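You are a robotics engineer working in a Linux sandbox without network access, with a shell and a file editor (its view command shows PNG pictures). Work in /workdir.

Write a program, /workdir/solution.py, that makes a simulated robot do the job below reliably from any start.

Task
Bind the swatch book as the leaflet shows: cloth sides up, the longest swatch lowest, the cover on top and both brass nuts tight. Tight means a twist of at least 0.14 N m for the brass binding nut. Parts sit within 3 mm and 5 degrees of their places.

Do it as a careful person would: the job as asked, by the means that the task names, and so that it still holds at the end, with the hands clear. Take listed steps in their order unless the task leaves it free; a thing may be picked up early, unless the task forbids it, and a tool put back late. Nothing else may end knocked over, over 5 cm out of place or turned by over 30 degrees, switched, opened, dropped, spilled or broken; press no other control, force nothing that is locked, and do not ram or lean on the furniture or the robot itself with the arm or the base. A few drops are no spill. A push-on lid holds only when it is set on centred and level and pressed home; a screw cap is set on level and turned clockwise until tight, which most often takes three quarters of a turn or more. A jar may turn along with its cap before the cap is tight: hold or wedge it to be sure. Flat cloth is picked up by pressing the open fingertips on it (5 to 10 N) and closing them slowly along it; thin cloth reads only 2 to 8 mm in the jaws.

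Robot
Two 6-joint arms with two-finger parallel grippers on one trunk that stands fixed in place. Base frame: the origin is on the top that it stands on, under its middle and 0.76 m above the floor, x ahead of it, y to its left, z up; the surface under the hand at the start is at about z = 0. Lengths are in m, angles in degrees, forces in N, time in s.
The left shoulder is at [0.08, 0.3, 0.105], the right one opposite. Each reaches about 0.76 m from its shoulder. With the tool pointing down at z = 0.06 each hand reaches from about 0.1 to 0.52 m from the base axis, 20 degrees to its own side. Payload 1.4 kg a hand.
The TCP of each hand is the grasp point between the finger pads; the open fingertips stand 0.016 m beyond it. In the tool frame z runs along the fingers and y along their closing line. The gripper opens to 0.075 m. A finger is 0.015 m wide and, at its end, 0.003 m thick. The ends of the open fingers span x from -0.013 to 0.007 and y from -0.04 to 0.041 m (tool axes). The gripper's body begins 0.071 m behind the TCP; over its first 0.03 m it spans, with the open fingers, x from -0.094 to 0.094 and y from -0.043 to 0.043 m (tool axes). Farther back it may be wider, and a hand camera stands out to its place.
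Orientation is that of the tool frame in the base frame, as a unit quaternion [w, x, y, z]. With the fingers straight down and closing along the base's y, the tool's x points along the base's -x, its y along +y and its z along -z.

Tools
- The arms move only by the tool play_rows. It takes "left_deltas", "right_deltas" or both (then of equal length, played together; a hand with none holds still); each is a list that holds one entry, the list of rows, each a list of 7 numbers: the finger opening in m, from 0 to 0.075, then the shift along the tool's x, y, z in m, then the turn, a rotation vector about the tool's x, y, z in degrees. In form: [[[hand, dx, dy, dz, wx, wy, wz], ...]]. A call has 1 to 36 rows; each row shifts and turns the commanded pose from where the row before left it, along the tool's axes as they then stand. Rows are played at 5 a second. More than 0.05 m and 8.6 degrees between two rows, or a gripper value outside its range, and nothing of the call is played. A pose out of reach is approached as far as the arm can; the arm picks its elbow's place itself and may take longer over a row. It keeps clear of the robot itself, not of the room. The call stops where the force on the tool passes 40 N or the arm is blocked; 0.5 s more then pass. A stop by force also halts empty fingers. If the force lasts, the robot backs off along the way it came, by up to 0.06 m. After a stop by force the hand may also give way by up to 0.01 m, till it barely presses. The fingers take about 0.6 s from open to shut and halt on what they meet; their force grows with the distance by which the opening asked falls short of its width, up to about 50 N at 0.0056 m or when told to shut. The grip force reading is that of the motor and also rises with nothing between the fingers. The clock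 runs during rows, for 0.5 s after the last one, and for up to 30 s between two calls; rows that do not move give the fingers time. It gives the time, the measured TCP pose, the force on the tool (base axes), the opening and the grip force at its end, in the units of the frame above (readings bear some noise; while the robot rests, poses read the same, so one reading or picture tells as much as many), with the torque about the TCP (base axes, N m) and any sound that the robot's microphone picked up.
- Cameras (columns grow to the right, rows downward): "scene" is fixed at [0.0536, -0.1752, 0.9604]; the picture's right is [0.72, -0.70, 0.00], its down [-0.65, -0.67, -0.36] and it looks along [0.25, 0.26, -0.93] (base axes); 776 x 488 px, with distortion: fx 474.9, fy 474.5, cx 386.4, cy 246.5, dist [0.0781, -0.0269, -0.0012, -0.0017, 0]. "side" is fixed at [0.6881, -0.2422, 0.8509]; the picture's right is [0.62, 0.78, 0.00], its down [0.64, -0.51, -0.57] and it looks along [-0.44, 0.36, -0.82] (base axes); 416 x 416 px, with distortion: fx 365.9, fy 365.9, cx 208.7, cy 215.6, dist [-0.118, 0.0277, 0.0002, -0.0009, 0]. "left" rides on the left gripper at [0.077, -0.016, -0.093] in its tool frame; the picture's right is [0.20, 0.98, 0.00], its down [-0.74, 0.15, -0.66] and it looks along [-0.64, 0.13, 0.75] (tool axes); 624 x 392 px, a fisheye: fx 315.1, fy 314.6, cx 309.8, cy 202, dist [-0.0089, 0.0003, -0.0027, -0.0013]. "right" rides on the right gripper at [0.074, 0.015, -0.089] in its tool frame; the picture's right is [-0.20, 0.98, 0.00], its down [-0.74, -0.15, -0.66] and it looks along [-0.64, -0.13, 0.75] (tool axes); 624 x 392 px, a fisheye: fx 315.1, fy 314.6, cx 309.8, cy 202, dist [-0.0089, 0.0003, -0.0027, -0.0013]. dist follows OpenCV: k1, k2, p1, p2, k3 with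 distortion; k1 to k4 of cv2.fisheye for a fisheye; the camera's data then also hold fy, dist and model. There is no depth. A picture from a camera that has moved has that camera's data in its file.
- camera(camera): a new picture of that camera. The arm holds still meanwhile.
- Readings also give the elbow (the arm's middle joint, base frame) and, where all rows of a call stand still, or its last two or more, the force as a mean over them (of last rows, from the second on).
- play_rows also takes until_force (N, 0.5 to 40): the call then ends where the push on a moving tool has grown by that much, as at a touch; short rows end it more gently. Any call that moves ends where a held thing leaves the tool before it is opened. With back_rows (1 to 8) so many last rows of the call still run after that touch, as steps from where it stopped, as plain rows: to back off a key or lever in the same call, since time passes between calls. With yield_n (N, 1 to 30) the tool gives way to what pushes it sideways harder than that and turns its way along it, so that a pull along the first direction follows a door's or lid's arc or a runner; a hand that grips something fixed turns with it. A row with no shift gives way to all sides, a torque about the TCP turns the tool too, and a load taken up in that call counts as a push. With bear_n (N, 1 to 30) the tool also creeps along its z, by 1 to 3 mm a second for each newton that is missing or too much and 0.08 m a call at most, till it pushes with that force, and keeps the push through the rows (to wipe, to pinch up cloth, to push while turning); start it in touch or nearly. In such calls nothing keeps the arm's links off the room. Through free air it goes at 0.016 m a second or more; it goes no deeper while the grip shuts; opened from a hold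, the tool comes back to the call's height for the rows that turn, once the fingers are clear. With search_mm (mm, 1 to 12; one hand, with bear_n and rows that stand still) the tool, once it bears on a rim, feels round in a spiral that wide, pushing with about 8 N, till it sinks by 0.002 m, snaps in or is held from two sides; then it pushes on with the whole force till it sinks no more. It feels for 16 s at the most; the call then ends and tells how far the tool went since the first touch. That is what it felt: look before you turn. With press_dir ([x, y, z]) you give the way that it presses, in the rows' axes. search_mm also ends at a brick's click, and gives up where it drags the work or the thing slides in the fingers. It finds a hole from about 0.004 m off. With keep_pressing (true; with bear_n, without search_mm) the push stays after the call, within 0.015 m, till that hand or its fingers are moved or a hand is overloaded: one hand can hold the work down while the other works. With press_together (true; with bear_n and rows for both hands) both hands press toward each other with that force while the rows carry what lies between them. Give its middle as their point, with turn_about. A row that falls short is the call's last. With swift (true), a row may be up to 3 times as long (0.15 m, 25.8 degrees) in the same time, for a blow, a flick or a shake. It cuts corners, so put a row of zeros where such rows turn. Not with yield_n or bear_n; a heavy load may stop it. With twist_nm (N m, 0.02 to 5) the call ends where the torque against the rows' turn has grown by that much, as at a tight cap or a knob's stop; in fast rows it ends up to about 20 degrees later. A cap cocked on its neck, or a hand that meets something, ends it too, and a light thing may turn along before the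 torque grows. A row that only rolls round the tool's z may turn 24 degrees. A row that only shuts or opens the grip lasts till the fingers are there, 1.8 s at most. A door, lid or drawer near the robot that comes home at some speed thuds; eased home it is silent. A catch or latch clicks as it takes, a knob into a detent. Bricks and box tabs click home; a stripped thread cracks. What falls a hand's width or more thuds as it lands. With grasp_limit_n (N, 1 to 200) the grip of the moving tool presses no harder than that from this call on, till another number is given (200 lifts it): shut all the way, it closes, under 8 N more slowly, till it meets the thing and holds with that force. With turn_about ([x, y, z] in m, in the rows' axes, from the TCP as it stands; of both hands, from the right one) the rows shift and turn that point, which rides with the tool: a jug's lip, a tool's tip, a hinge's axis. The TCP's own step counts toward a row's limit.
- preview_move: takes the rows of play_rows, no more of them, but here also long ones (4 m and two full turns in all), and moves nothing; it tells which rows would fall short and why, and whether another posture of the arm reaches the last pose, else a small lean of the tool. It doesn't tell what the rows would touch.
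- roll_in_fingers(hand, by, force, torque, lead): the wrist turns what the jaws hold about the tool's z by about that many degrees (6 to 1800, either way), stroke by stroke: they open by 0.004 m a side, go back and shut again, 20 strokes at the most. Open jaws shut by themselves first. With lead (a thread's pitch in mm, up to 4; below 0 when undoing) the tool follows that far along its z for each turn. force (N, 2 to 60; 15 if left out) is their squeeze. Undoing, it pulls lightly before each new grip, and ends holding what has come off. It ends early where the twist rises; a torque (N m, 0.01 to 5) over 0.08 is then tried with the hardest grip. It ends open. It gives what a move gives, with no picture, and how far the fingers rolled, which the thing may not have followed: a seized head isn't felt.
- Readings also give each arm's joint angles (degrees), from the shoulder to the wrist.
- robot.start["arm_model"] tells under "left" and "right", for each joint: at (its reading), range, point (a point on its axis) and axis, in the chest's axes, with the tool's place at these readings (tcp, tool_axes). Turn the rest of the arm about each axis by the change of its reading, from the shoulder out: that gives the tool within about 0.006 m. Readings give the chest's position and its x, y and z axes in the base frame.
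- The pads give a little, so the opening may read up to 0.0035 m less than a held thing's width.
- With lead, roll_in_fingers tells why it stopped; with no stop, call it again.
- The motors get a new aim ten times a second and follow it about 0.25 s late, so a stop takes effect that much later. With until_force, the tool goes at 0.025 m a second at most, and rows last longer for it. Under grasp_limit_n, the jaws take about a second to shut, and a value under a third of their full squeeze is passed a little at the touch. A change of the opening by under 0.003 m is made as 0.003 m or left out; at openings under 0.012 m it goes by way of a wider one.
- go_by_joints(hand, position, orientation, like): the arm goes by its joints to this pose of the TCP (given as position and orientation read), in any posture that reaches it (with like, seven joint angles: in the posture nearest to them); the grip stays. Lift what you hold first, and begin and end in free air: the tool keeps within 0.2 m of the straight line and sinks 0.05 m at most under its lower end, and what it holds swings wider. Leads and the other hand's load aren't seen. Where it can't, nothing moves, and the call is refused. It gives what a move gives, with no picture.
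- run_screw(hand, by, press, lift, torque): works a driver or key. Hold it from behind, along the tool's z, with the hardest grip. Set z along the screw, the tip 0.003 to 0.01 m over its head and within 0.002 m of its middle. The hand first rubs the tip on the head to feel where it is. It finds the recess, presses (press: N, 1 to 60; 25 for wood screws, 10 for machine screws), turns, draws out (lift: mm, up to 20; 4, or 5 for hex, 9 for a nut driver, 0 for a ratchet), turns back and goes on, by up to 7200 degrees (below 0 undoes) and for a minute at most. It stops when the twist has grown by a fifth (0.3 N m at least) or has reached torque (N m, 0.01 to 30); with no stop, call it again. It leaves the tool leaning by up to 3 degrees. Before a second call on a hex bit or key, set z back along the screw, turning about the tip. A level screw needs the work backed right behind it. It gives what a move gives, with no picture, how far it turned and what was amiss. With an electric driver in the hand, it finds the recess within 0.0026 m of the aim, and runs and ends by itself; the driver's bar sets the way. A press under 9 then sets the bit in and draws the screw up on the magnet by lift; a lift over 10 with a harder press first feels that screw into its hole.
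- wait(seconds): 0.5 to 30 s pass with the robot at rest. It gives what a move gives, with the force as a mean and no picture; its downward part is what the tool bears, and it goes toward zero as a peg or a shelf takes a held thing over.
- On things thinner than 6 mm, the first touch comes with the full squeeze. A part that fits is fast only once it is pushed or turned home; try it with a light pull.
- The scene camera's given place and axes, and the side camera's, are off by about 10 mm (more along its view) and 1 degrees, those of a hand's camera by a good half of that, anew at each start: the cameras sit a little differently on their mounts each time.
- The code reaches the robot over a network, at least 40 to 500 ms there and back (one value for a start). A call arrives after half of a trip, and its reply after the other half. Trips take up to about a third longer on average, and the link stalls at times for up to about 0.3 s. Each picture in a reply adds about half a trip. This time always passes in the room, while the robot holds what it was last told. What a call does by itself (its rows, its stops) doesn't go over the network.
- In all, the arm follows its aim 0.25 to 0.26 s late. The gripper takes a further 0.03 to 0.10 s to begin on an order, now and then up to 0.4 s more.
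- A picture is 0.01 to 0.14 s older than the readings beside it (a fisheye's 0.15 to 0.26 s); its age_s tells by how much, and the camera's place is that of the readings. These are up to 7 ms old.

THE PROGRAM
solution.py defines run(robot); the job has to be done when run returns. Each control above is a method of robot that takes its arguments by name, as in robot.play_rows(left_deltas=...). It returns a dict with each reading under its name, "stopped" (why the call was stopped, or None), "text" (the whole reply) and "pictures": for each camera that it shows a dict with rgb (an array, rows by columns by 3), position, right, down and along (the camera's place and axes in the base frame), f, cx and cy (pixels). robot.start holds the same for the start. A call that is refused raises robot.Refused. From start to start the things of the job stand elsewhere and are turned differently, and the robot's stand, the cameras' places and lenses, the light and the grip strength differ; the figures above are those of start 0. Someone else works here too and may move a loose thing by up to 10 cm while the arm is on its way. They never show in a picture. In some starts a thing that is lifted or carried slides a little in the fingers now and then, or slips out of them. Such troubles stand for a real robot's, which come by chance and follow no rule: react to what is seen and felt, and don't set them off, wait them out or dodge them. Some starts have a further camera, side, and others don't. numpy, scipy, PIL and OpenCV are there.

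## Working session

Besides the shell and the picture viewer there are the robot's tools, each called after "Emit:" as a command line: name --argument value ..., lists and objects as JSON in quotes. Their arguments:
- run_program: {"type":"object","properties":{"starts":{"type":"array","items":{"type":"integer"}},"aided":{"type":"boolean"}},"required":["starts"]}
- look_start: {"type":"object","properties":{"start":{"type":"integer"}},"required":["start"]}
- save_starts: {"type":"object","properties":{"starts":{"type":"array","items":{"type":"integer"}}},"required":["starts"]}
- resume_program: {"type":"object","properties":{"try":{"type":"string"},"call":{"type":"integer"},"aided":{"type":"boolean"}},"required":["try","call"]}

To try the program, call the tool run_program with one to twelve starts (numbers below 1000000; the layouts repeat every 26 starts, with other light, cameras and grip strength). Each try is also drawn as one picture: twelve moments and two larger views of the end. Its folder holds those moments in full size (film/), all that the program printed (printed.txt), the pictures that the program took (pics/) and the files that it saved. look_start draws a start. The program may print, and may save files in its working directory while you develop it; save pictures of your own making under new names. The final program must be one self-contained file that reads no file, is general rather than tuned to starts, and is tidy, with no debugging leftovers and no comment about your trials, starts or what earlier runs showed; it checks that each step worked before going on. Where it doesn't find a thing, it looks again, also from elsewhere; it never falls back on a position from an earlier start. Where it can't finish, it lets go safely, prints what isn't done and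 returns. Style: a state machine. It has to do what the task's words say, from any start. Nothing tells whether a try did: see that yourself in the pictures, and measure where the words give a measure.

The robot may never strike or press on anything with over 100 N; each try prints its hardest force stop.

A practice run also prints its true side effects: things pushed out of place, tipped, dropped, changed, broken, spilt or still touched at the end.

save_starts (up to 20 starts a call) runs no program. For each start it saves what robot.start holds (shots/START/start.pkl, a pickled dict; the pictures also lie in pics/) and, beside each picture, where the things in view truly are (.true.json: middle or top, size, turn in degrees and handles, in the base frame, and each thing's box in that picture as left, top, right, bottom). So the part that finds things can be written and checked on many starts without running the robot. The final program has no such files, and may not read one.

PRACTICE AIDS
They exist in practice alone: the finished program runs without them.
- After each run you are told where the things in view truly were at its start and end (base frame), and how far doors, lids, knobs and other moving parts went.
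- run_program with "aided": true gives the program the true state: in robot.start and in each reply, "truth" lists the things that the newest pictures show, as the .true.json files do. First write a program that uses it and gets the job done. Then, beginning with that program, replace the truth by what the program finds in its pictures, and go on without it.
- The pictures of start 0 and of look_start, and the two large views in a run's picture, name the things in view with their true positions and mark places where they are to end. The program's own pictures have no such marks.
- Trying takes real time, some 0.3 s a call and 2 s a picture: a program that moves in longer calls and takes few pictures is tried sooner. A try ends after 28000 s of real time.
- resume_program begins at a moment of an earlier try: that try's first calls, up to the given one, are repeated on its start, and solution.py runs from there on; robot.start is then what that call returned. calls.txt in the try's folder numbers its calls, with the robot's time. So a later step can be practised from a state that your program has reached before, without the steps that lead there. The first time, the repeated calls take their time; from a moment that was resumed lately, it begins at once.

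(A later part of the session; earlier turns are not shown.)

```bash
cd /workdir && cat src/c_find.py src/b_picture.py; cat /tmp/tail_x.py; cat /tmp/tail_r.py
```

```text
# --------------------------------------------------------------------------------------------
# Finding things anywhere on the bench
# --------------------------------------------------------------------------------------------

class PlaneView:
    """A picture spread out on a plane, as maps of edge strength for twelve directions."""
    CELL, DIRECTIONS, MARGIN, UNSEEN = 2 * MM, 12, 90, 0.15

    def __init__(self, picture, plane):
        self.plane = plane
        xs, ys = (np.arange(low, high, self.CELL / 2) for low, high in BENCH)
        grid = np.stack(np.broadcast_arrays(xs[:, None], ys[None, :], 0), -1)
        pixels = picture.project(carry(inverse(picture.eye) @ plane, grid))
        lab = cv2.pyrDown(picture.sample(picture.lab, pixels))
        clear = picture.sample(picture.clear, pixels, cv2.INTER_NEAREST)[::2, ::2]
        clear = cv2.erode(np.ascontiguousarray(clear), np.ones((5, 5), np.uint8))
        left, top, self.columns, self.rows = cv2.boundingRect(clear)
        self.corner = np.array([xs[2 * top], ys[2 * left]])
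        window = np.s_[top:top + self.rows, left:left + self.columns]
        by_x, by_y = (slope[window] for slope in np.gradient(lab, axis=(0, 1)))
        angles = np.arange(self.DIRECTIONS) * np.pi / self.DIRECTIONS
        slopes = [np.linalg.norm(by_y * np.cos(angle) - by_x * np.sin(angle), axis=2) for angle in angles]
        self.maps = []
        for index, across in enumerate(slopes):
            edge = np.maximum(across - slopes[index - self.DIRECTIONS // 2], 0)
            edge = np.where(clear[window] > 0, edge / (edge + 2.5), self.UNSEEN)
            self.maps.append(np.pad(edge.astype(np.float32), self.MARGIN, constant_values=self.UNSEEN))

    def support(self, run, yaw):
        """For each cell, the mean edge strength along a run that is laid there with this yaw."""
        axes = turn(z=yaw)[:2, :2].T
        cells = (run[:, :2] @ axes / self.CELL).round().astype(int) + self.MARGIN
        directions = ((np.arctan2(run[:, 4], run[:, 3]) + yaw) * self.DIRECTIONS / np.pi).round().astype(int)
        total = np.zeros((self.rows, self.columns), np.float32)
        for (row, column), direction in zip(cells, directions % self.DIRECTIONS):
            total += self.maps[direction][row:row + self.rows, column:column + self.columns]
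        return total / len(run)

    def search(self, runs, yaws, count):
        """The poses at which all runs of an outline are best supported, the best first."""
        if not self.rows:
            return []
        best, best_yaw = np.zeros((2, self.rows, self.columns))
        for yaw in yaws:
            score = np.prod([self.support(run, yaw) for run in runs], axis=0)
            best_yaw[score > best] = yaw
            best = np.maximum(best, score)
        best **= 1 / len(runs)
        peaks = np.argwhere((best >= cv2.dilate(best, np.ones((9, 9), np.uint8))) & (best > 1.8 * self.UNSEEN))
        peaks = sorted(map(tuple, peaks), key=lambda peak: -best[peak])[:count]
        return [self.plane @ flat(*(self.corner + self.CELL * np.array(peak)), 0, best_yaw[peak]) for peak in peaks]


def hue_of(lab):
    """The direction of a colour, which a shadow leaves as it is."""
    scaled = lab + (16, 0, 0)
    return scaled / np.linalg.norm(scaled, axis=-1, keepdims=True)


class Face:
    """The top face of a thing, straightened out of a picture. Its coordinates are millimetres."""

    def __init__(self, picture, in_camera, x_range=(-45, 165), y_range=(-26, 27)):
        self.x, self.y = np.meshgrid(np.arange(*x_range), np.arange(*y_range))
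        pixels = picture.project(carry(in_camera, np.stack([self.x, self.y, 0 * self.x], -1) * MM))
        self.lab = cv2.GaussianBlur(picture.sample(picture.lab, pixels), (0, 0), 0.8)
        self.usable = picture.sample(picture.clear, pixels, cv2.INTER_NEAREST) > 0
        self.colour = np.median(self.lab[np.hypot(self.x, self.y) < 12], axis=0)

    def difference(self, region):
        """How far each sample's colour is from the colour of this region."""
        return np.linalg.norm(self.lab - np.median(self.lab[region], axis=0), axis=2)

    def unevenness(self, region):
        """How far this region's colours stray from one colour, or else from a smooth shading."""
        x, y, colours = self.x[region], self.y[region], self.lab[region]
        terms = np.c_[np.ones(len(x)), x, y, x * x, x * y, y * y]
        shading = terms @ np.linalg.lstsq(terms, colours, rcond=None)[0]
        return min(np.percentile(np.linalg.norm(colours - smooth, axis=1), 80)
                   for smooth in (np.median(colours, axis=0), shading))

    def has_hole(self, x):
        distance = np.hypot(self.x - x / MM, self.y) * MM
        ring = (distance > HOLE_RADIUS + 2.5 * MM) & (distance < HOLE_RADIUS + 5.5 * MM)
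        difference = self.difference(ring)
        return difference[distance < 0.7 * HOLE_RADIUS].max() > 1.75 * np.percentile(difference[ring], 75) + 1

    def lanes(self):
        """The colours along the middle and along either side."""
        return np.array([np.median(self.lab[np.abs(self.y[:, 0] - y) < half], axis=0)
                         for y, half in ((0, 14), (-21, 3), (21, 3))])

    def sides_agree(self):
        """Whether one cloth lies on both sides of the holes."""
        _, one, other = hue_of(self.lanes()[:, (np.abs(self.x[0]) < 33) & self.usable.all(0)])
        return np.sum(np.linalg.norm(one - other, axis=1) > 0.3) <= len(one) / 2

    def label_start(self):
        """Where a pale label begins, if the cloth runs on to one, through light and shade; else NaN."""
        lanes = self.lanes()
        paleness = lanes[..., 0] - np.hypot(lanes[..., 1], lanes[..., 2])
        is_label = np.convolve(paleness[0] - paleness[1:].max(0), np.full(5, 0.2), "same") > 10
        strays = np.linalg.norm(hue_of(lanes[1:]) - hue_of(self.colour), axis=2).max(0)
        is_cloth = (strays < 0.15) & (self.usable.mean(0) >= 0.7)
        stops = np.flatnonzero((self.x[0] > 40) & (is_label | ~is_cloth))
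        return self.x[0, stops[0]] if len(stops) and is_cloth[stops[0]] else np.nan

    def cloth_end(self, low, high):
        """Where the cloth's colour stops in two lanes beside the middle line; NaN if that is hidden."""
        lanes = (np.abs(self.y[:, 0]) >= low) & (np.abs(self.y[:, 0]) < high)
        usable = self.usable[lanes, 1:] & self.usable[lanes, :-1]
        steps = (np.diff(self.lab[lanes], axis=1) * usable[..., None]).sum(0) / (usable.sum(0)[:, None] + 1e-6)
        hue = hue_of(self.colour)
        steps -= 0.4 * np.outer(steps @ hue, hue)
        for index in np.flatnonzero(self.x[0, 4:-9] > np.fmax(40, self.label_start() - 12)):
            if usable[:, index + 7].mean() < 0.3:
                break
            change, shading = steps[index:index + 8].sum(0), steps[index - 8:index].sum(0)
            if min(np.linalg.norm(change), np.linalg.norm(change - shading)) > 7.5:
                sharpest = np.linalg.norm(steps[index + 3:index + 12], axis=1).argmax()
                return (self.x[0, index + 3 + sharpest] + 0.5) * MM
        return np.nan

    def length(self):
        """From where the cloth ends or the label begins; the black cover has no label, and its side adds to it."""
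        end, label = self.cloth_end(19, 24) - SPINE, self.cloth_end(0, 13) - SPINE
        length = np.fmin(end, label + LABEL)
        if self.colour[0] < 55 and np.hypot(*self.colour[1:]) < 12:
            return min(end, LENGTHS[-1]) if abs(end - label) < 3 * MM and end < LENGTHS[-2] else length
        return length if length > LENGTHS[-1] + 5 * MM else np.nan


@dataclass(eq=False)
class Spot:
    """A sight of a loose part. A nut's length is 0, that of a plate with a hidden end NaN."""
    length: float
    frame: np.ndarray
    distance: float

    def mismatch(self, part):
        if np.isnan(self.length):
            return 10 * MM if part.length else np.inf
        error = abs(self.length - part.length)
        return error if error < (5.5 * MM if self.distance < NEAR else 14 * MM) else np.inf

    def footprint(self):
        if self.length == 0:
            return carry(self.frame, Nut.footprint)
        return carry(self.frame, patch((SPINE, SPINE + np.fmin(self.length, LENGTHS[0])), WIDTH / 2))


def find_jig(picture):
    """The best fit of the jig, with the book's back in it, or None."""
    def outline(eye):
        return jig_outline(eye) | posts_outline(0, (0, 1), eye)

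    from_above = jig_outline(np.array([JIG_MIDDLE, 0, 1]))
    runs = [run[::2] for name in ("inner", "outer") for run in np.split(from_above[name], (32, 72))]
    middle, fits = shift(JIG_MIDDLE, 0, BACK_TOP), []
    for plane in (shift(z=-0.012), shift(z=0.009), shift(z=0.03)):
        for frame, yaw in product(PlaneView(picture, plane).search(runs, np.arange(0, 180, 3) * DEG, 2), (0, np.pi)):
            guess = inverse(picture.eye) @ frame @ flat(JIG_MIDDLE, 0, 0, yaw) @ inverse(middle)
            fits.append(picture.fit(outline, guess, ROUGHLY, picture.reach(guess, 3 * MM)))
    steps = np.diag([4 * DEG, 3 * DEG, 2 * DEG, 6 * MM, 3 * MM, 6 * MM])
    jolts = [middle @ twist(step) @ inverse(middle) for step in (*steps, *-steps)]
    fits = [picture.polished(fit, outline, jolts) for fit in sorted(fits, key=attrgetter("score"))[-3:]]
    fits = [fit for fit in fits if min(fit.share("inner"), fit.share("outer")) > 0.65 and fit.count() > 150
            and max(fit.count("post 0"), fit.count("post 1")) > 24]
    return max(fits, key=attrgetter("score"), default=None)


def find_plates(picture, plane):
    hole_end = partial(plate_outline, LENGTHS[-1], with_end=False)
    runs = [run[::2] for run in hole_end(None).values()]
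    for frame in PlaneView(picture, plane).search(runs, np.arange(0, 360, 3) * DEG, 14):
        guess = inverse(picture.eye) @ frame
        fit = picture.fit(hole_end, guess, ROUGHLY, picture.reach(guess, 3 * MM))
        face = Face(picture, fit.in_camera)
        cloth = (np.abs(face.x) < 33) & (face.y > -12) & (face.y < 23)
        shares = fit.share("near"), fit.share("far"), max(fit.share("spine"), fit.share("hole 0", "hole 1"))
        if min(shares) > 0.3 and np.mean(shares) > 0.62 and face.unevenness(cloth) < 14:
            length = face.length()
            holes_needed = 1 if abs(length - LENGTHS[-1]) < 3 * MM else 2
            if sum(face.has_hole(x) for x in HOLES) >= holes_needed:
                if length > LENGTHS[-1] and np.linalg.norm(guess[:3, 3]) < NEAR:
                    sides = partial(plate_outline, length, with_end=False)
                    fit = picture.fit(sides, fit.in_camera, ROUGHLY, 3)
                    length = Face(picture, fit.in_camera).length()
                middle = carry(fit.in_camera, (SPINE + np.fmin(length, LENGTHS[0]) / 2, 0, 0))
                yield Spot(length, picture.eye @ fit.in_camera, np.linalg.norm(middle))


def find_nuts(picture, plane):
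    rim, bore = arc((0, 0, 0), NUT_RADIUS, 24), arc((0, 0, 0), NUT_BORE, 8)
    for frame in PlaneView(picture, plane).search([*np.split(rim, 3), bore], [0], 8):
        guess = inverse(picture.eye) @ frame
        fit = picture.fit(nut_outline, guess, ROUGHLY, picture.reach(guess, 2 * MM))
        face = Face(picture, fit.in_camera, (-17, 18), (-17, 18))
        radius = np.hypot(face.x, face.y)
        top, around = (radius > 4.5) & (radius < 9), (radius > 13) & (radius < 16)
        lightness = face.lab[..., 0]
        if (fit.share("rim") > 0.84 and fit.share("bore") > 0.3
                and lightness[radius < 2].min() < np.percentile(lightness[top], 25) - 4
                and np.percentile(face.difference(top)[around], 30) > 22):
            yield Spot(0.0, picture.eye @ fit.in_camera, np.linalg.norm(fit.in_camera[:3, 3]))


# --------------------------------------------------------------------------------------------
# Pictures, and fitting outlines to their edges
# --------------------------------------------------------------------------------------------

def camera_pose(data):
    axes = np.array([data["right"], data["down"], data["along"]]).T
    return pose(Rotation.from_matrix(axes).as_matrix(), data["position"])


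@dataclass
class Fit:
    """An outline laid on a picture."""
    in_camera: np.ndarray
    information: np.ndarray
    matched: dict
    visible: dict
    score: float

    def share(self, *names):
        names = names or self.matched
        return sum(self.matched[name] for name in names) / max(1, sum(self.visible[name] for name in names))

    def count(self, *names):
        return sum(self.matched[name] for name in names or self.matched)

    def drawn_to(self, expected, doubt, size_doubt):
        """The pose, moved along the line of sight toward an expected one: size tells distance only roughly."""
        sight = np.r_[0, 0, 0, self.in_camera[:3, 3] @ self.in_camera[:3, :3]]
        pull = np.linalg.solve(doubt, sight)
        share = pull @ untwist(inverse(expected) @ self.in_camera) / (pull @ sight + size_doubt ** -2)
        return self.in_camera @ twist(-share * sight)


class Picture:
    def __init__(self, data, eye=None):
        self.data = data
        self.eye = camera_pose(data) if eye is None else eye
        colour = cv2.cvtColor(data["rgb"].astype(np.float32) / 255, cv2.COLOR_RGB2Lab)
        self.lab = cv2.GaussianBlur(colour, (0, 0), 0.6)
        self.lens = np.zeros(colour.shape[:2], np.uint8)
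        self.lens[2:-2, 2:-2] = 1
        if data.get("model") == "fisheye":
            rows, columns = np.indices(self.lens.shape)
            self.lens[np.hypot(columns - data["cx"], rows - data["cy"]) > 0.98 * data["f"]] = 0
        self.clear = self.lens.copy()

    def project(self, points):
        """Pixels of points that are given in the camera's frame."""
        x, y, z = np.moveaxis(points, -1, 0)
        k = np.r_[self.data.get("dist", ()), np.zeros(5)]
        if self.data.get("model") == "fisheye":
            radius = np.hypot(x, y) + 1e-12
            angle = np.minimum(np.arctan2(radius, z), 1.5)
            scale = angle * np.polyval([k[3], k[2], k[1], k[0], 1], angle ** 2) / radius
            u, v = x * scale, y * scale
        else:
            x, y = (np.clip(value / np.maximum(z, 1e-6), -1.2, 1.2) for value in (x, y))
            square = x * x + y * y
            scale = np.polyval([k[4], k[1], k[0], 1], square)
            u = x * scale + 2 * k[2] * x * y + k[3] * (square + 2 * x * x)
            v = y * scale + k[2] * (square + 2 * y * y) + 2 * k[3] * x * y
        return np.stack([self.data["f"] * u + self.data["cx"],
                         self.data.get("fy", self.data["f"]) * v + self.data["cy"]], -1)

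    def reach(self, in_camera, length):
        """How many pixels this length spans at a thing's place."""
        return max(3.0, self.data["f"] * length / np.linalg.norm(in_camera[:3, 3]))

    @staticmethod
    def sample(image, pixels, method=cv2.INTER_LINEAR):
        grid = np.asarray(pixels, np.float32)
        values = cv2.remap(image, grid.reshape(len(grid), -1, 2), None, method)
        return values.reshape(grid.shape[:-1] + image.shape[2:])

    def without(self, *bodies, mask=None):
        """The mask of usable pixels, less these convex bodies (points in the camera's frame)."""
        mask = (self.clear if mask is None else mask).copy()
        for body in bodies:
            hull = cv2.convexHull(self.project(body).round().astype(np.int32))
            cv2.fillConvexPoly(mask, hull, 0)
            cv2.polylines(mask, [hull], True, 0, 5)
        return mask

    def directions(self, points, tangents):
        pixels = self.project(points)
        along = self.project(points + 1e-4 * tangents) - pixels
        along /= np.linalg.norm(along, axis=-1, keepdims=True) + 1e-12
        return pixels, along, np.stack([-along[..., 1], along[..., 0]], -1)

    def nearest_edges(self, points, tangents, reach, mask):
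        """For each outline point, the best colour edge within `reach` pixels across the outline."""
        pixels, along, across = self.directions(points, tangents)
        steps = np.arange(-reach - 1, reach + 1.01, 0.5)
        grid = pixels[:, None] + steps[None, :, None] * across[:, None]
        profile = sum(self.sample(self.lab, grid + side * along[:, None], cv2.INTER_CUBIC) for side in (-1, 0, 1)) / 3
        slope = np.linalg.norm(profile[:, 2:] - profile[:, :-2], axis=2)
        steps, before, here, after = steps[2:-2], slope[:, :-2], slope[:, 1:-1], slope[:, 2:]
        usable = self.sample(mask, grid[:, 2:-2], cv2.INTER_NEAREST) > 0
        peaks = usable & (here >= before) & (here >= after) & (here > 1.5)
        score = peaks * np.sqrt(here) * np.exp(-0.5 * (steps / (0.8 * reach)) ** 2)
        best = (np.arange(len(points)), score.argmax(1))
        bend = before[best] - 2 * here[best] + after[best] - 1e-6
        offset = steps[best[1]] + 0.25 * (before[best] - after[best]) / bend
        visible = usable[:, len(steps) // 2]
        return pixels + offset[:, None] * across, across, visible & (score[best] > 0), visible, here[best]

    def fit(self, outline, guess, doubt, reach=6, mask=None, start=None):
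        """Refine a thing's pose in the camera's frame; `doubt` is the guess's covariance."""
        mask = self.clear if mask is None else mask
        prior = np.linalg.inv(doubt)
        found = guess if start is None else start
        for width in [wide for wide in (14, 10, 8, 6, 5, 4, 3, 3) if wide <= reach] + [2, 2, 2]:
            runs = outline(inverse(found)[:3, 3])
            points, tangents = np.hsplit(np.vstack(list(runs.values())), 2)
            edges, across, met, visible, strength = self.nearest_edges(
                carry(found, points), tangents @ found[:3, :3].T, width, mask)
            trust = met * strength ** 2 / (strength ** 2 + 9) / (0.5 * width) ** 2
            for _ in range(3):
                seen = carry(found, points)
                pixels = self.project(seen)
                error = np.sum((pixels - edges) * across, 1)
                pull = np.stack([np.sum((self.project(seen + 1e-6 * axis) - pixels) * across, 1) / 1e-6
                                 for axis in found[:3, :3].T], 1)
                jacobian = np.hstack([np.cross(points, pull), pull])
                weight = trust / (1 + (error / (0.25 * width)) ** 2)
                information = jacobian.T @ (jacobian * weight[:, None])
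                gradient = jacobian.T @ (weight * error) + prior @ untwist(inverse(guess) @ found)
                found = found @ twist(-np.linalg.solve(information + prior, gradient))
        names = np.repeat(list(runs), [len(run) for run in runs.values()])
        close = met & (np.abs(error) < 0.8)
        return Fit(found, information, {name: int(close[names == name].sum()) for name in runs},
                   {name: int(visible[names == name].sum()) for name in runs},
                   np.sum(close * strength / (strength + 8)))

    def best_fit(self, outline, guess, doubt, reach, starts, mask=None):
        return max((self.fit(outline, guess, doubt, reach, mask, start) for start in starts), key=attrgetter("score"))

    def polished(self, fit, outline, jolts):
        """The fit, jolted out of each lock on neighbouring edges for as long as that improves it."""
        while True:
            reach = self.reach(fit.in_camera, 3 * MM)
            better = self.best_fit(outline, fit.in_camera, ROUGHLY, reach, [fit.in_camera @ jolt for jolt in jolts])
            if better.score < fit.score + 1:
                return fit
            fit = better

    def best_shift(self, outline, guess, axes, extent, step, mask=None):
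        """The guess, moved over a grid along two of its axes to where edges support it best."""
        mask = self.clear if mask is None else mask
        points, tangents = np.hsplit(np.vstack(list(outline(inverse(guess)[:3, 3]).values())), 2)
        steps = np.arange(-extent, extent + step / 2, step)
        offsets = np.stack(np.meshgrid(steps, steps), -1).reshape(-1, 2) @ np.asarray(axes)
        pixels, _, across = self.directions(carry(guess, points + offsets[:, None]), tangents @ guess[:3, :3].T)
        soft = cv2.GaussianBlur(self.lab, (0, 0), 1.0)
        one_side, other_side = (self.sample(soft, pixels + side * across) for side in (1.5, -1.5))
        contrast = np.linalg.norm(one_side - other_side, axis=2)
        support = np.where(self.sample(mask, pixels, cv2.INTER_NEAREST) > 0, contrast / (contrast + 8), 0.2)
        return guess @ shift(*offsets[support.sum(1).argmax()])


RESUME='/workdir/runs/036_start32/cp/161.pkl'
def true_plate(B):
    p=B.arm.look()
    x=[x for x in B.robot.truth if abs(x['size'][0]-B.part.length)<.002 and 'swatch' in x['name']][0]
    say('   ', truly(B)); return p,x
def hook(pitch,depth):
    return flat(0,-1.5*MM,-depth,np.pi/2)@DOWNWARD@turn(y=pitch*DEG)@shift(*-FINGER_EDGES[0]*(1,0,1))
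def experiments(B):
    arm=B.arm; arm.let_go(.075); arm.rise(); part=B.part
    try:
        arm.swing_to(flat(.30,.11,.10,0)@DOWNWARD)
        p,x=true_plate(B); B.spots=[]
        s=[s for s in B.notice(p,[find_plates]) if s.mismatch(part)<.008][0]
        frame=B.measure(p,s.frame,ROUGHLY)
        for pitch in (-30,30): say(pitch,where(frame@hook(pitch,.003)))
        pitch=min((-30,30),key=lambda q:tilt_of(frame@hook(q,0)@DOWNWARD)); grip=hook(pitch,.0045)
        arm.jaws=.045
        arm.travel(arm.curve(arm.joints,arm.posture(shift(z=.035)@frame@grip)[0])+[arm.posture(shift(z=.018)@frame@grip)[0]],2)
        frame=B.measure(arm.look(),frame,spread(DEG, DEG, 4 * MM, 2 * MM))
        arm.glide(shift(z=.008)@frame@grip,step=.004); arm.settle(shift(z=.007)@frame@grip)
        arm.glide(frame@grip,step=.002); say('down',show(inverse(frame@grip)@arm.tool),arm.force,arm.opening); true_plate(B)
        arm.set_jaws(0.0,grasp_limit_n=25); say('shut',show(inverse(frame@grip)@arm.tool),arm.force,arm.opening); true_plate(B)
        arm.glide(shift(z=.01)@arm.tool,shift(.01,0,.06)@arm.tool,step=.01); say('lifted',arm.opening); true_plate(B)
        arm.swing_to(flat(.2,.2,.11,0)@DOWNWARD); say('carried',arm.opening); true_plate(B)
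    except Setback as e: say('END',e)
    B.steps=1000; B.todo=[]; return B.finish
experiments.__name__='recover'; Binder.recover=experiments
Binder.finish=lambda B:None
RESUME='/workdir/runs/036_start32/cp/161.pkl'
_t2=Binder.tick_off
def _stop(B):
    r=_t2(B); B.steps=1000; return r
Binder.tick_off=_stop
```

```bash
cd /workdir && cat src/a_head.py; cat dev/log.py dev/dbg.py dev/off.py build.sh
```

```text
"""Bind the canvas swatch book: swatches, longest first, then the cover and the two nuts."""
from contextlib import suppress
from dataclasses import dataclass, replace
from functools import partial
from itertools import chain, islice, product
from operator import attrgetter, itemgetter

import cv2
import numpy as np
from scipy.spatial.transform import Rotation

MM = 0.001
DEG = np.pi / 180


# --------------------------------------------------------------------------------------------
# Poses are 4 x 4 matrices. A twist is a rotation vector followed by a shift.
# --------------------------------------------------------------------------------------------

def pose(axes=None, origin=(0, 0, 0)):
    result = np.eye(4)
    if axes is not None:
        result[:3, :3] = axes
    result[:3, 3] = origin
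    return result


def twist(vector):
    return pose(cv2.Rodrigues(np.array(vector[:3], float))[0], vector[3:])


def untwist(frame):
    return np.r_[Rotation.from_matrix(frame[:3, :3]).as_rotvec(), frame[:3, 3]]


def shift(x=0.0, y=0.0, z=0.0):
    return pose(None, (x, y, z))


def turn(x=0.0, y=0.0, z=0.0):
    return twist((x, y, z, 0, 0, 0))


def inverse(frame):
    return pose(frame[:3, :3].T, -frame[:3, :3].T @ frame[:3, 3])


def carry(frame, points):
    return np.asarray(points, float) @ frame[:3, :3].T + frame[:3, 3]


def flat(x, y, z, yaw):
    return shift(x, y, z) @ turn(z=yaw)


def yaw_of(frame):
    return np.arctan2(frame[1, 0], frame[0, 0])


def tilt_of(frame):
    return np.arccos(np.clip(frame[2, 2], -1, 1))


def levelled(frame, z):
    return flat(frame[0, 3], frame[1, 3], z, yaw_of(frame))


def apart(one, other):
    return np.linalg.norm((one - other)[:2, 3])


def angle_between(one, other):
    return np.arccos(np.clip((np.sum(one[:3, :3] * other[:3, :3]) - 1) / 2, -1, 1))


def unit(vector):
    return vector / np.linalg.norm(vector)


def wrapped(angle):
    return (angle + np.pi) % (2 * np.pi) - np.pi


def adjoint(frame):
    """The matrix that takes a twist from the frame's own axes to its parent's."""
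    axes, origin = frame[:3, :3], frame[:3, 3]
    return np.block([[axes, np.zeros((3, 3))], [np.cross(origin, axes.T).T, axes]])


def spread(tilt, yaw, across, height):
    """The covariance of a twist with these standard deviations."""
    return np.diag(np.square([tilt, tilt, yaw, across, across, height]))


def blend(start, end, share):
    step = untwist(inverse(start) @ end)
    return start @ twist(step * share)


# --------------------------------------------------------------------------------------------
# The kit. A plate's frame lies in its top face, midway between its holes, with x to its free
# end. The jig's frame lies on the table, midway between its posts, with x along the book.
# --------------------------------------------------------------------------------------------

LENGTHS = [length * MM for length in (175, 164, 153, 142, 131, 120, 109, 98, 87)]
WIDTH, THICKNESS, LABEL = 55 * MM, 4 * MM, 9.5 * MM
HOLES, HOLE_RADIUS, SPINE = (-24 * MM, 24 * MM), 3.5 * MM, -37 * MM
EDGES = "near", "far", "spine", "end"
POST_TOP, POST_RADIUS, BACK_TOP, REST_TOP = 57 * MM, 2.8 * MM, 11 * MM, 13 * MM
NUT_RADIUS, NUT_HEIGHT, NUT_HEAD, NUT_BORE = 10.4 * MM, 14 * MM, 9 * MM, 3.1 * MM
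THREAD_PITCH, THREAD_TURNS = 1 * MM, 5.6
JIG_MIDDLE, JIG_HALF = 53.25 * MM, (110 * MM, 45 * MM)
BENCH = (0.0, 0.62), (-0.38, 0.64)
LEAFLET_FOOT, LEAFLET_LEAN, LEAFLET_END = 0.53, 0.5, (0.235, 0.27)

FINGER_EDGES = np.array([[4.23, 0.25, 17.18], [-7.57, -0.34, 14.56], [-55.45, 2.44, -39.83],
                         [5.78, 2.55, 16.25], [5.87, 7.42, -11.16], [6.0, 21.48, -45.13]]) * MM
FINGERTIP, WIDE_OPEN, TRAVEL, SHOULDER_ROOM = 16 * MM, 75 * MM, 100 * MM, 95 * MM
HAND = np.array(list(product((-0.094, 0.094), (-0.043, 0.043), (-0.071, -0.12))))
WRIST, WRIST_BULGE = np.array([(0, 0, -0.165), (0, 0, -0.24)]), np.array([[0.125], [0.09]])
DOWNWARD, PADS, LEVEL = pose(np.diag([-1.0, 1.0, -1.0])), shift(z=10 * MM), np.eye(3)[:2]
ROUGHLY = spread(3 * DEG, 3 * DEG, 0.02, 0.015)
NEAR, FAR = 0.28, 0.6


# --------------------------------------------------------------------------------------------
# Outlines: what a camera at `eye` sees of a thing, as named runs of points with tangents.
# --------------------------------------------------------------------------------------------

def stack_top(layers):
    return BACK_TOP + layers * THICKNESS


def line(start, end, count, margin=2 * MM):
    start, end = np.array(start, float), np.array(end, float)
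    length = np.linalg.norm(end - start)
    along = (end - start) / length
    steps = np.linspace(margin, length - margin, count)[:, None]
    return np.hstack([start + steps * along, np.tile(along, (count, 1))])


def arc(centre, radius, count, middle=0.0, span=2 * np.pi):
    angle = middle + ((np.arange(count) + 0.5) / count - 0.5) * span
    cos, sin, zero = np.cos(angle), np.sin(angle), np.zeros(count)
    return np.c_[np.array(centre) + radius * np.c_[cos, sin, zero], -sin, cos, zero]


def cylinder_sides(x, radius, low, high, eye, count):
    away = np.arctan2(-eye[1], x - eye[0])
    touch = np.pi / 2 + np.arcsin(min(1.0, radius / max(np.hypot(eye[1], x - eye[0]), MM)))
    feet = [(x + radius * np.cos(angle), radius * np.sin(angle)) for angle in (away - touch, away + touch)]
    return np.vstack([line((*foot, low), (*foot, high), count, MM) for foot in feet]), away


def plate_outline(length, eye, with_end=True):
    end, half = SPINE + length, WIDTH / 2
    count = round(length / (3.5 * MM))
    runs = {"spine": line((SPINE, half, 0), (SPINE, -half, 0), 18),
            "near": line((SPINE, -half, 0), (end, -half, 0), count),
            "far": line((end, half, 0), (SPINE, half, 0), count),
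            "hole 0": arc((HOLES[0], 0, 0), HOLE_RADIUS, 20),
            "hole 1": arc((HOLES[1], 0, 0), HOLE_RADIUS, 20)}
    if with_end:
        runs["end"] = line((end, -half, 0), (end, half, 0), 14)
    return runs


def cover_outline(eye):
    """The cover's sides are as dark as its top, so of those that face the eye the lower edge shows."""
    runs = plate_outline(LENGTHS[-1], eye)
    for run in (runs[name] for name in EDGES):
        run[:, 2] -= THICKNESS * (np.cross(eye - run[0, :3], run[0, 3:])[2] > 0)
    return runs


def jig_outline(eye):
    inner, rails, board = np.array([[91.15, 29.6, 10.1], [103.2, 39.95, 10.1], [104.9, 43.0, 5.5]]) * MM
    middle = np.array([JIG_MIDDLE, 0, 0])
    runs = {"inner": [], "outer": []}
    for axis, count in ((0, 16), (1, 40)):
        for sign in (1, -1):
            out = sign * (eye - middle)[axis]
            outermost = max((rails, board, board * (1, 1, 0)),
                            key=lambda edge: (edge[axis] - out) / (eye[2] - edge[2]))
            for name, edge in (("inner", inner), ("outer", outermost)):
                ends = np.tile(edge, (2, 1))
                ends[:, axis] *= sign
                ends[0, 1 - axis] *= -1
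                runs[name].append(line(*(ends + middle), count, 4 * MM))
    return {name: np.vstack(parts) for name, parts in runs.items()}


def posts_outline(layers, indices, eye):
    """Against the dark cover the bright posts look thicker."""
    runs, glare = {}, 0.3 * MM * (layers == len(LENGTHS))
    for index in indices:
        sides, away = cylinder_sides(HOLES[index], POST_RADIUS + glare, stack_top(layers), POST_TOP - 3 * MM, eye, 12)
        tip = arc((HOLES[index], 0, POST_TOP), 2.05 * MM + glare, 8, away, 2.4)
        runs[f"post {index}"] = np.vstack([sides, tip])
    return runs


def nut_outline(eye):
    """The nut's frame lies in its top face."""
    sides, away = cylinder_sides(0, NUT_RADIUS, -NUT_HEAD, 0, eye, 4)
    return {"rim": arc((0, 0, 0), NUT_RADIUS, 48), "bore": arc((0, 0, 0), NUT_BORE, 20),
            "wall": np.vstack([sides, arc((0, 0, -NUT_HEAD), NUT_RADIUS, 14, away + np.pi, 110 * DEG)])}


def finger_outline(opening, eye):
    corner = FINGER_EDGES + (0, opening / 2, 0)
    run = np.vstack([line(corner[0], corner[1], 6, 1.5 * MM), line(corner[1], corner[2], 20, 3 * MM),
                     line(corner[3], corner[4], 12, 1.5 * MM), line(corner[4], corner[5], 20, 3 * MM),
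                     line(corner[0], corner[3], 2, 0.5 * MM)])
    return {"one": run, "other": run * (1, -1, 1, 1, -1, 1)}


def box_edges(x_range, y_range, z_range):
    """Points along the top and bottom rims of a box."""
    corners = [(x_range[0], y_range[0]), (x_range[1], y_range[0]), (x_range[1], y_range[1]), (x_range[0], y_range[1])]
    return np.vstack([line((*corners[i - 1], z), (*corners[i], z), 12, 0)[:, :3] for i in range(4) for z in z_range])


def patch(x_range, half_width):
    """Points that cover a level rectangle."""
    xs, ys = (np.linspace(low, high, int((high - low) / (8 * MM)) + 2)
              for low, high in (x_range, (-half_width, half_width)))
    return np.array([(x, y, 0) for x in xs for y in ys])




# ---- dev logging
import copy, os
STATES = 'prepare locate_jig survey choose approach slide_clear grasp set_down line_up thread lay_down inspect press start_nut wind_back run_down tighten check_nut revisit_nut recover finish'.split()
RECORD = None
class Proxy:
    def __init__(s, robot, n=0): s.r, s.n, s.start, s.Refused, s.t, s.truth, s.pics, s._p = robot, n, robot.start, robot.Refused, 0, [], 0, 0
    def __getattr__(s, name):
        def call(**k):
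            s.n += 1; r = getattr(s.r, name)(**k); s.t = r.get('t', s.t)
            if RECORD: pickle.dump((s.n, name, {a: b for a, b in k.items() if 'deltas' not in a}, {**r, 'pictures': {c: {**p, 'rgb': None} for c, p in r.get('pictures', {}).items()}}), RECORD); RECORD.flush()
            if name == 'camera': s.truth = r.get('truth', [])
            elif name == 'preview_move': s.previews = getattr(s, '_p', 0) + 1; s._p = s.previews
            elif r['stopped'] or [x for x in extra(r) if x.strip()]: say('    !', s.n, name, {a: b for a, b in k.items() if 'deltas' not in a}, ' / '.join(extra(r))[:300])
            return r
        return call
def checkpoint(B, name):
    robot = B.robot; B.robot = None; troubles = B.troubles; B.troubles = troubles[:1] and ()
    for a in B.arms.values(): a.robot = None; a.reply = {k: v for k, v in a.reply.items() if k not in ('pictures', 'arm_model')}
    os.makedirs('cp', exist_ok=True); pickle.dump((name, B), open(f'cp/{robot.n}.pkl', 'wb'))
    B.robot = robot; B.troubles = troubles
    for a in B.arms.values(): a.robot = robot
def wrap(cls, name, before=None, after=None):
    if not hasattr(cls, name): return
    f = getattr(cls, name)
    def g(self, *a, **k):
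        if before: before(self, *a)
        try: r = f(self, *a, **k)
        except Setback as e:
            if name in STATES and after is None and before is not clear: say('  SETBACK', e)
            raise
        if after: after(self, r, *a)
        return r
    g.__name__ = name; setattr(cls, name, g)
def enter(name):
    def before(B):
        say(f"{B.robot.t:6.1f} #{B.robot.n} {name} [{len(B.done)}] {B.arm.side}")
        if not os.environ.get('REPLAY'): checkpoint(B, name)
    return before
for n in STATES: wrap(Binder, n, enter(n))
def truly(B):
    out = []
    for x in B.robot.truth:
        if B.todo and (B.part.length and abs(x['size'][0] - B.part.length) < .002 and 'swatch' in x['name'] or not B.part.length and 'binding nut' in x['name']):
            out.append(f"TRUE({x['centre'][0]*1e3:.0f} {x['centre'][1]*1e3:.0f} {x['centre'][2]*1e3:.0f} yaw {x['yaw']:.0f} tilt {x['tilt']})")
    return ' '.join(out)
def mid(B, T): return where(T @ shift(B.part.middle, 0, -B.part.height / 2))
LAST = {}
wrap(Picture, 'fit', None, lambda p, r, *a: LAST.setdefault('fits', []).append(r) if len(LAST.get('fits', [])) < 500 else None)
def clear(*a): LAST['fits'] = []
def best(): return max(LAST['fits'], key=lambda f: f.score)
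wrap(Binder, 'notice', None, lambda B, r, *a: say('    seen', ' '.join(f"{s.length*1e3:.0f}@({s.frame[0,3]*1e3:.0f},{s.frame[1,3]*1e3:.0f},{s.frame[2,3]*1e3:.0f},{np.degrees(yaw_of(s.frame)):.0f})" for s in r)))
wrap(Binder, 'plan_for', None, lambda B, r, *a: say('    plan', r.arm.side, where(r.frame), 'SR'[int(r.grip[0,0] > 0)], round(np.degrees(np.arcsin(-r.grip[2,0]))), '' if r.direct else 'via stopover', f'over {r.arm.overreach(r.tool)*1e3:.0f}'))
wrap(Binder, 'measure', clear, lambda B, r, *a: say('    measure', mid(B, r), shares(best()), truly(B)))
wrap(Binder, 'measure_held', clear, lambda B, r, p: say('    held', '' if r else 'NOT SEEN', show(B.plan.grip @ B.held @ shift(B.part.middle) @ shift(-B.part.middle)), 'at', show(inverse(B.book() @ B.part.seat) @ B.arm.tool @ B.held), shares(best()), f"op {B.arm.opening*1e3:.1f}", truly(B)))
wrap(Binder, 'see_book', clear, lambda B, r, *a: say('    book', where(B.arm.jig), 'back', show(inverse(B.arm.jig) @ B.book()), '|', shares(max(LAST['fits'][-2:], key=lambda f: f.score)), truly_back(B)))
def truly_back(B): return ' '.join(f"BACK({x['centre'][0]*1e3:.0f} {x['centre'][1]*1e3:.0f} yaw {x['yaw']:.0f})" for x in B.robot.truth if 'book back' in x['name'])
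wrap(Arm, 'settle', None, lambda A, r, goal, *a: say('    settled', show(inverse(goal) @ A.tool), 'trim', np.degrees(A.trim)))
_tick = Binder.tick_off
def tick(B):
    say('    DONE', B.part.name); return _tick(B)
Binder.tick_off = tick
wrap(Binder, 'lies_flat', clear, lambda B, r, p: say('    flat', r, shares(best()), show(inverse(B.book() @ B.part.seat) @ p.eye @ best().in_camera), truly(B)))
def turned(B, r, *a):
    A = B.arm; say('    turned', A.stopped, f'{B.turns:.2f}', where(inverse(B.book() @ B.part.seat) @ B.nut), f'j6 {np.degrees(A.joints[5]):.0f}', 'F', A.force, 'M', A.reply[f'{A.side}_wrist_torque'], f'op {A.opening*1e3:.1f}', A.reply[f'{A.side}_grip_force'])
wrap(Binder, 'turn_nut', None, turned)
wrap(Binder, 'see_nut', clear, lambda B, r, *a: say('    nut', r, where(inverse(B.book() @ B.part.seat) @ B.nut), 'in hand', (inverse(B.arm.tool) @ B.nut)[:3, 3] * 1e3, shares(best()), truly(B)))
import types
_m = sys.modules['sol'] = types.ModuleType('sol')
for _n in 'Binder Arm Plate Nut Plan Spot Fit Picture plate_outline cover_outline'.split():
    globals()[_n].__module__ = 'sol'; setattr(_m, _n, globals()[_n])
RESUME = None
def run(robot):
    global RECORD
    if not os.environ.get('REPLAY'):
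        RECORD = open('replies.pkl', 'wb'); pickle.dump((0, 'start', {}, robot.start), RECORD)
    if RESUME:
        name, B = pickle.load(open(RESUME, 'rb')); B.robot = Proxy(robot, int(os.path.basename(RESUME)[:-4]))
        B.troubles = Setback, robot.Refused, np.linalg.LinAlgError
        for a in B.arms.values(): a.robot = B.robot
        B.prepare = getattr(B, name)
        _cp = checkpoint
        def first():
            del B.prepare; return getattr(B, name)
        B.prepare = first
    else: B = Binder(Proxy(robot))
    B.run(); say('END', B.robot.t, B.robot.n, 'previews', B.robot._p, 'todo', len(B.todo))
_glide = Arm.glide
def glide(A, *goals, **k):
    r = _glide(A, *goals, **k)
    if sys._getframe(1).f_code.co_name == 'slide_clear':
        say('    slide', where(goals[0]), '->', where(goals[-1]), 'ended', where(A.tool), 'F', A.force)
    return r
Arm.glide = glide

import pickle, time, sys, os
np.set_printoptions(precision=2, suppress=True, linewidth=200)
LOG = sys.stdout if os.environ.get('REPLAY') else open('log.txt', 'w', buffering=1)
def say(*a): print(*a, file=LOG)
def show(T): v = untwist(T); return f"[{v[3]*1e3:.1f} {v[4]*1e3:.1f} {v[5]*1e3:.1f} | {np.degrees(v[0]):.1f} {np.degrees(v[1]):.1f} {np.degrees(v[2]):.1f}]"
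def where(T): return f"({T[0,3]*1e3:.1f} {T[1,3]*1e3:.1f} {T[2,3]*1e3:.1f} yaw {np.degrees(yaw_of(T)):.1f} tilt {np.degrees(T[0,2]):.1f} {np.degrees(T[1,2]):.1f})"
def shares(f): return ' '.join(f"{k}:{f.matched[k]}/{f.visible[k]}" for k in f.matched)
def overlay(name, picture, *items, k=2):
    im = cv2.resize(picture.data['rgb'][..., ::-1], None, fx=k, fy=k, interpolation=cv2.INTER_CUBIC)
    for (outline, T), col in zip(items, ((0,255,0),(255,0,255),(255,255,0),(0,0,255))*9):
        X = np.vstack(list(outline(inverse(T)[:3,3]).values()))[:, :3]
        for u in picture.project(carry(T, X)):
            x, y = ((u+.5)*k-.5).round().astype(int); im[max(y,0):max(y+2,0), max(x,0):max(x+2,0)] = col
    cv2.imwrite(name+'.jpg', im)
def extra(r):
    return [x for x in r['text'].split('\n') if not any(x.startswith(k) for k in ('t:','left_','right_','chest','taken','left joints','right joints'))]
def true_of(robot, key, camera='left'):
    r = robot.camera(camera=camera); return [(x['centre'], x['yaw'], x['tilt']) for x in r.get('truth', []) if key in x['name']]
"""offline access to a run: exec the library + dev logging, load checkpoints, replay replies"""
import os, sys, glob, json, pickle
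os.environ['REPLAY']='1'
exec(compile(''.join(open(f).read() for f in sorted(glob.glob('/workdir/src/*.py'))+['/workdir/dev/dbg.py','/workdir/dev/log.py']),'lib_all','exec'))
def folder(run): return glob.glob(f'/workdir/runs/{run}*')[0] if not os.path.isdir(f'/workdir/runs/{run}') else f'/workdir/runs/{run}'
def cp(run, n):
    have=sorted(int(os.path.basename(f)[:-4]) for f in glob.glob(folder(run)+'/cp/*.pkl')); n=max(k for k in have if k<=n)
    name,B=pickle.load(open(folder(run)+f'/cp/{n}.pkl','rb')); return name,B,n
def pic(run, file, B, opening=.075):
    d=json.load(open(folder(run)+f'/pics/{file}.json')); d['rgb']=cv2.imread(folder(run)+f'/pics/{file}.png')[...,::-1].copy()
    side=file.split('_')[1]
    if side not in B.arms: return Picture(d)
    a=B.arms[side]; read=camera_pose(d)@inverse(a.nominal_mount); a.joints=a.solve(read,a.posture(read)[0],a.chain)[0]; a.opening=opening; B.arm=a
    return a.picture_from(d)
class Replay:
    class Refused(Exception): pass
    def __init__(s, run, n=0):
        s.dir=folder(run); f=open(s.dir+'/replies.pkl','rb'); s.R=[]
        try:
            while True: s.R.append(pickle.load(f))
        except EOFError: pass
        s.start=s.R.pop(0)[3]; files=[f for f in sorted(glob.glob(s.dir+'/pics/*.png')) if not os.path.basename(f).startswith('000')]
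        cams=[r for r in s.R if r[1]=='camera']; s.files={r[0]:f for r,f in zip(cams,files)}; s.seek(n)
    def seek(s,n): s.i=sum(r[0]<=n for r in s.R)
    def __getattr__(s, name):
        def call(**k):
            if s.i>=len(s.R): raise SystemExit('replay ended')
            n,what,args,r=s.R[s.i]
            if name=='camera':
                while what!='camera':
                    for a in s.B.arms.values(): a.take(r)
                    s.i+=1; n,what,args,r=s.R[s.i]
                s.i+=1; c=args['camera']
                if c!=k['camera']: raise SystemExit(f'replay diverged at {n}')
                return {**r,'pictures':{c:{**r['pictures'][c],'rgb':cv2.imread(s.files[n])[...,::-1].copy()}}}
            if what=='camera': return [x for x in s.R[:s.i] if x[1]!='camera'][-1][3]
            s.i+=1; return r
        return call
def resume(run, n=None):
    if n is None: R=Replay(run); B=Binder(Proxy(R)); R.B=B; return B.prepare,B
    name,B,n=cp(run,n); R=Replay(run,n); R.B=B; B.robot=Proxy(R,n)
    for a in B.arms.values(): a.robot=B.robot
    return getattr(B,name),B
def steps(state, count):
    for _ in range(count):
        state=state()
        if not state: break
    return state
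def at(run, n):
    """Binder and picture of camera call n"""
    R=Replay(run); n=min(x[0] for x in R.R if x[0]>=n and x[1]=='camera'); name,B,k=cp(run,n-1); B.robot=Proxy(R,n)
    for a in B.arms.values():
        a.robot=B.robot; last=[x for x in R.R if x[0]<n and x[1]!='camera']
        if last: a.take(last[-1][3])
    _,_,args,r=[x for x in R.R if x[0]==n][0]; c=args['camera']; d={**r['pictures'][c],'rgb':cv2.imread(R.files[n])[...,::-1].copy()}; B.robot.truth=r.get('truth',[])
    if c not in B.arms: return B,Picture(d)
    B.arm=B.arms[c]; return B,B.arm.picture_from(d)
def view(p,*items,name='a',k=2):
    overlay('/tmp/ov',p,*items,k=k); cv2.imwrite(f'/workdir/v/{name}.png',cv2.imread('/tmp/ov.jpg'))
def bank(*patterns, states=None):
    for f in sorted(f for p in patterns for f in glob.glob(f'/workdir/dev/bank/{p}.pkl')):
        for e in pickle.load(open(f,'rb')):
            if states is None or e['state'] in states: yield e
def opened(e):
    a=pickle.loads(e['arm']); return a,a.picture_from({**e['data'],'rgb':cv2.imread(e['file'])[...,::-1].copy()})
_cp0=cp
def cp(run,n):
    name,B,n=_cp0(run,n)
    for a in B.arms.values():
        if not hasattr(a,'datum'):
            a.caution=0.0; a.adopt(Arm.PRIOR)
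            if a.sightings or a.mount_fits: a.calibrate(); a.calibrate()
    return name,B,n
def crop(p,X,*items,k=5,r=70):
    overlay('/tmp/ov',p,*items,k=k); im=cv2.imread('/tmp/ov.jpg'); u=(p.project(X)*k).astype(int); r*=k
    im=cv2.copyMakeBorder(im,r,r,r,r,cv2.BORDER_CONSTANT); return im[max(0,u[1]):u[1]+2*r,max(0,u[0]):u[0]+2*r]
def sheet(ims,cols=3,name='a'):
    h,w=ims[0].shape[:2]; ims=[cv2.resize(i,(w,h)) for i in ims]
    while len(ims)%cols: ims.append(ims[0]*0)
    cv2.imwrite(f'/workdir/v/{name}.png',np.vstack([np.hstack(ims[i:i+cols]) for i in range(0,len(ims),cols)]))
_cp1=cp
def cp(run,n):
    name,B,n=_cp1(run,n)
    for p in B.todo+B.done:
        if p.name=='the cover': p.outline=cover_outline
    return name,B,n
def pictured(R,B,n):
    last=[x for x in R.R if x[0]<n and x[1] not in('camera','preview_move')][-1][3]
    for a in B.arms.values(): a.take(last)
    _,_,args,r=[x for x in R.R if x[0]==n][0]; c=args['camera']; B.robot.truth=r.get('truth',[]); B.arm=B.arms[c]
    return B.arm.picture_from({**r['pictures'][c],'rgb':cv2.imread(R.files[n])[...,::-1].copy()})
def states(run):
    import re
    return [(int(m[1]),m[2],int(m[3])) for m in re.finditer(r'(?m)^ *[\d.]+ #(\d+) (\w+) \[(\d+)\]',open(folder(run)+'/log.txt').read())]
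_cp2=cp
def cp(run,n):
    name,B,n=_cp2(run,n)
    if not hasattr(B,'posts_sight'):
        a=B.arm; B.posts_sight=None if a.first_jig is None else (a,a.joints,inverse(a.eye_at(a.joints))@a.jig@B.back)
    return name,B,n
#!/bin/bash
cd /workdir; cat src/*.py > dev/lib.py; cat dev/lib.py "$@" > solution.py; python3 -m py_compile solution.py && wc -l solution.py
```

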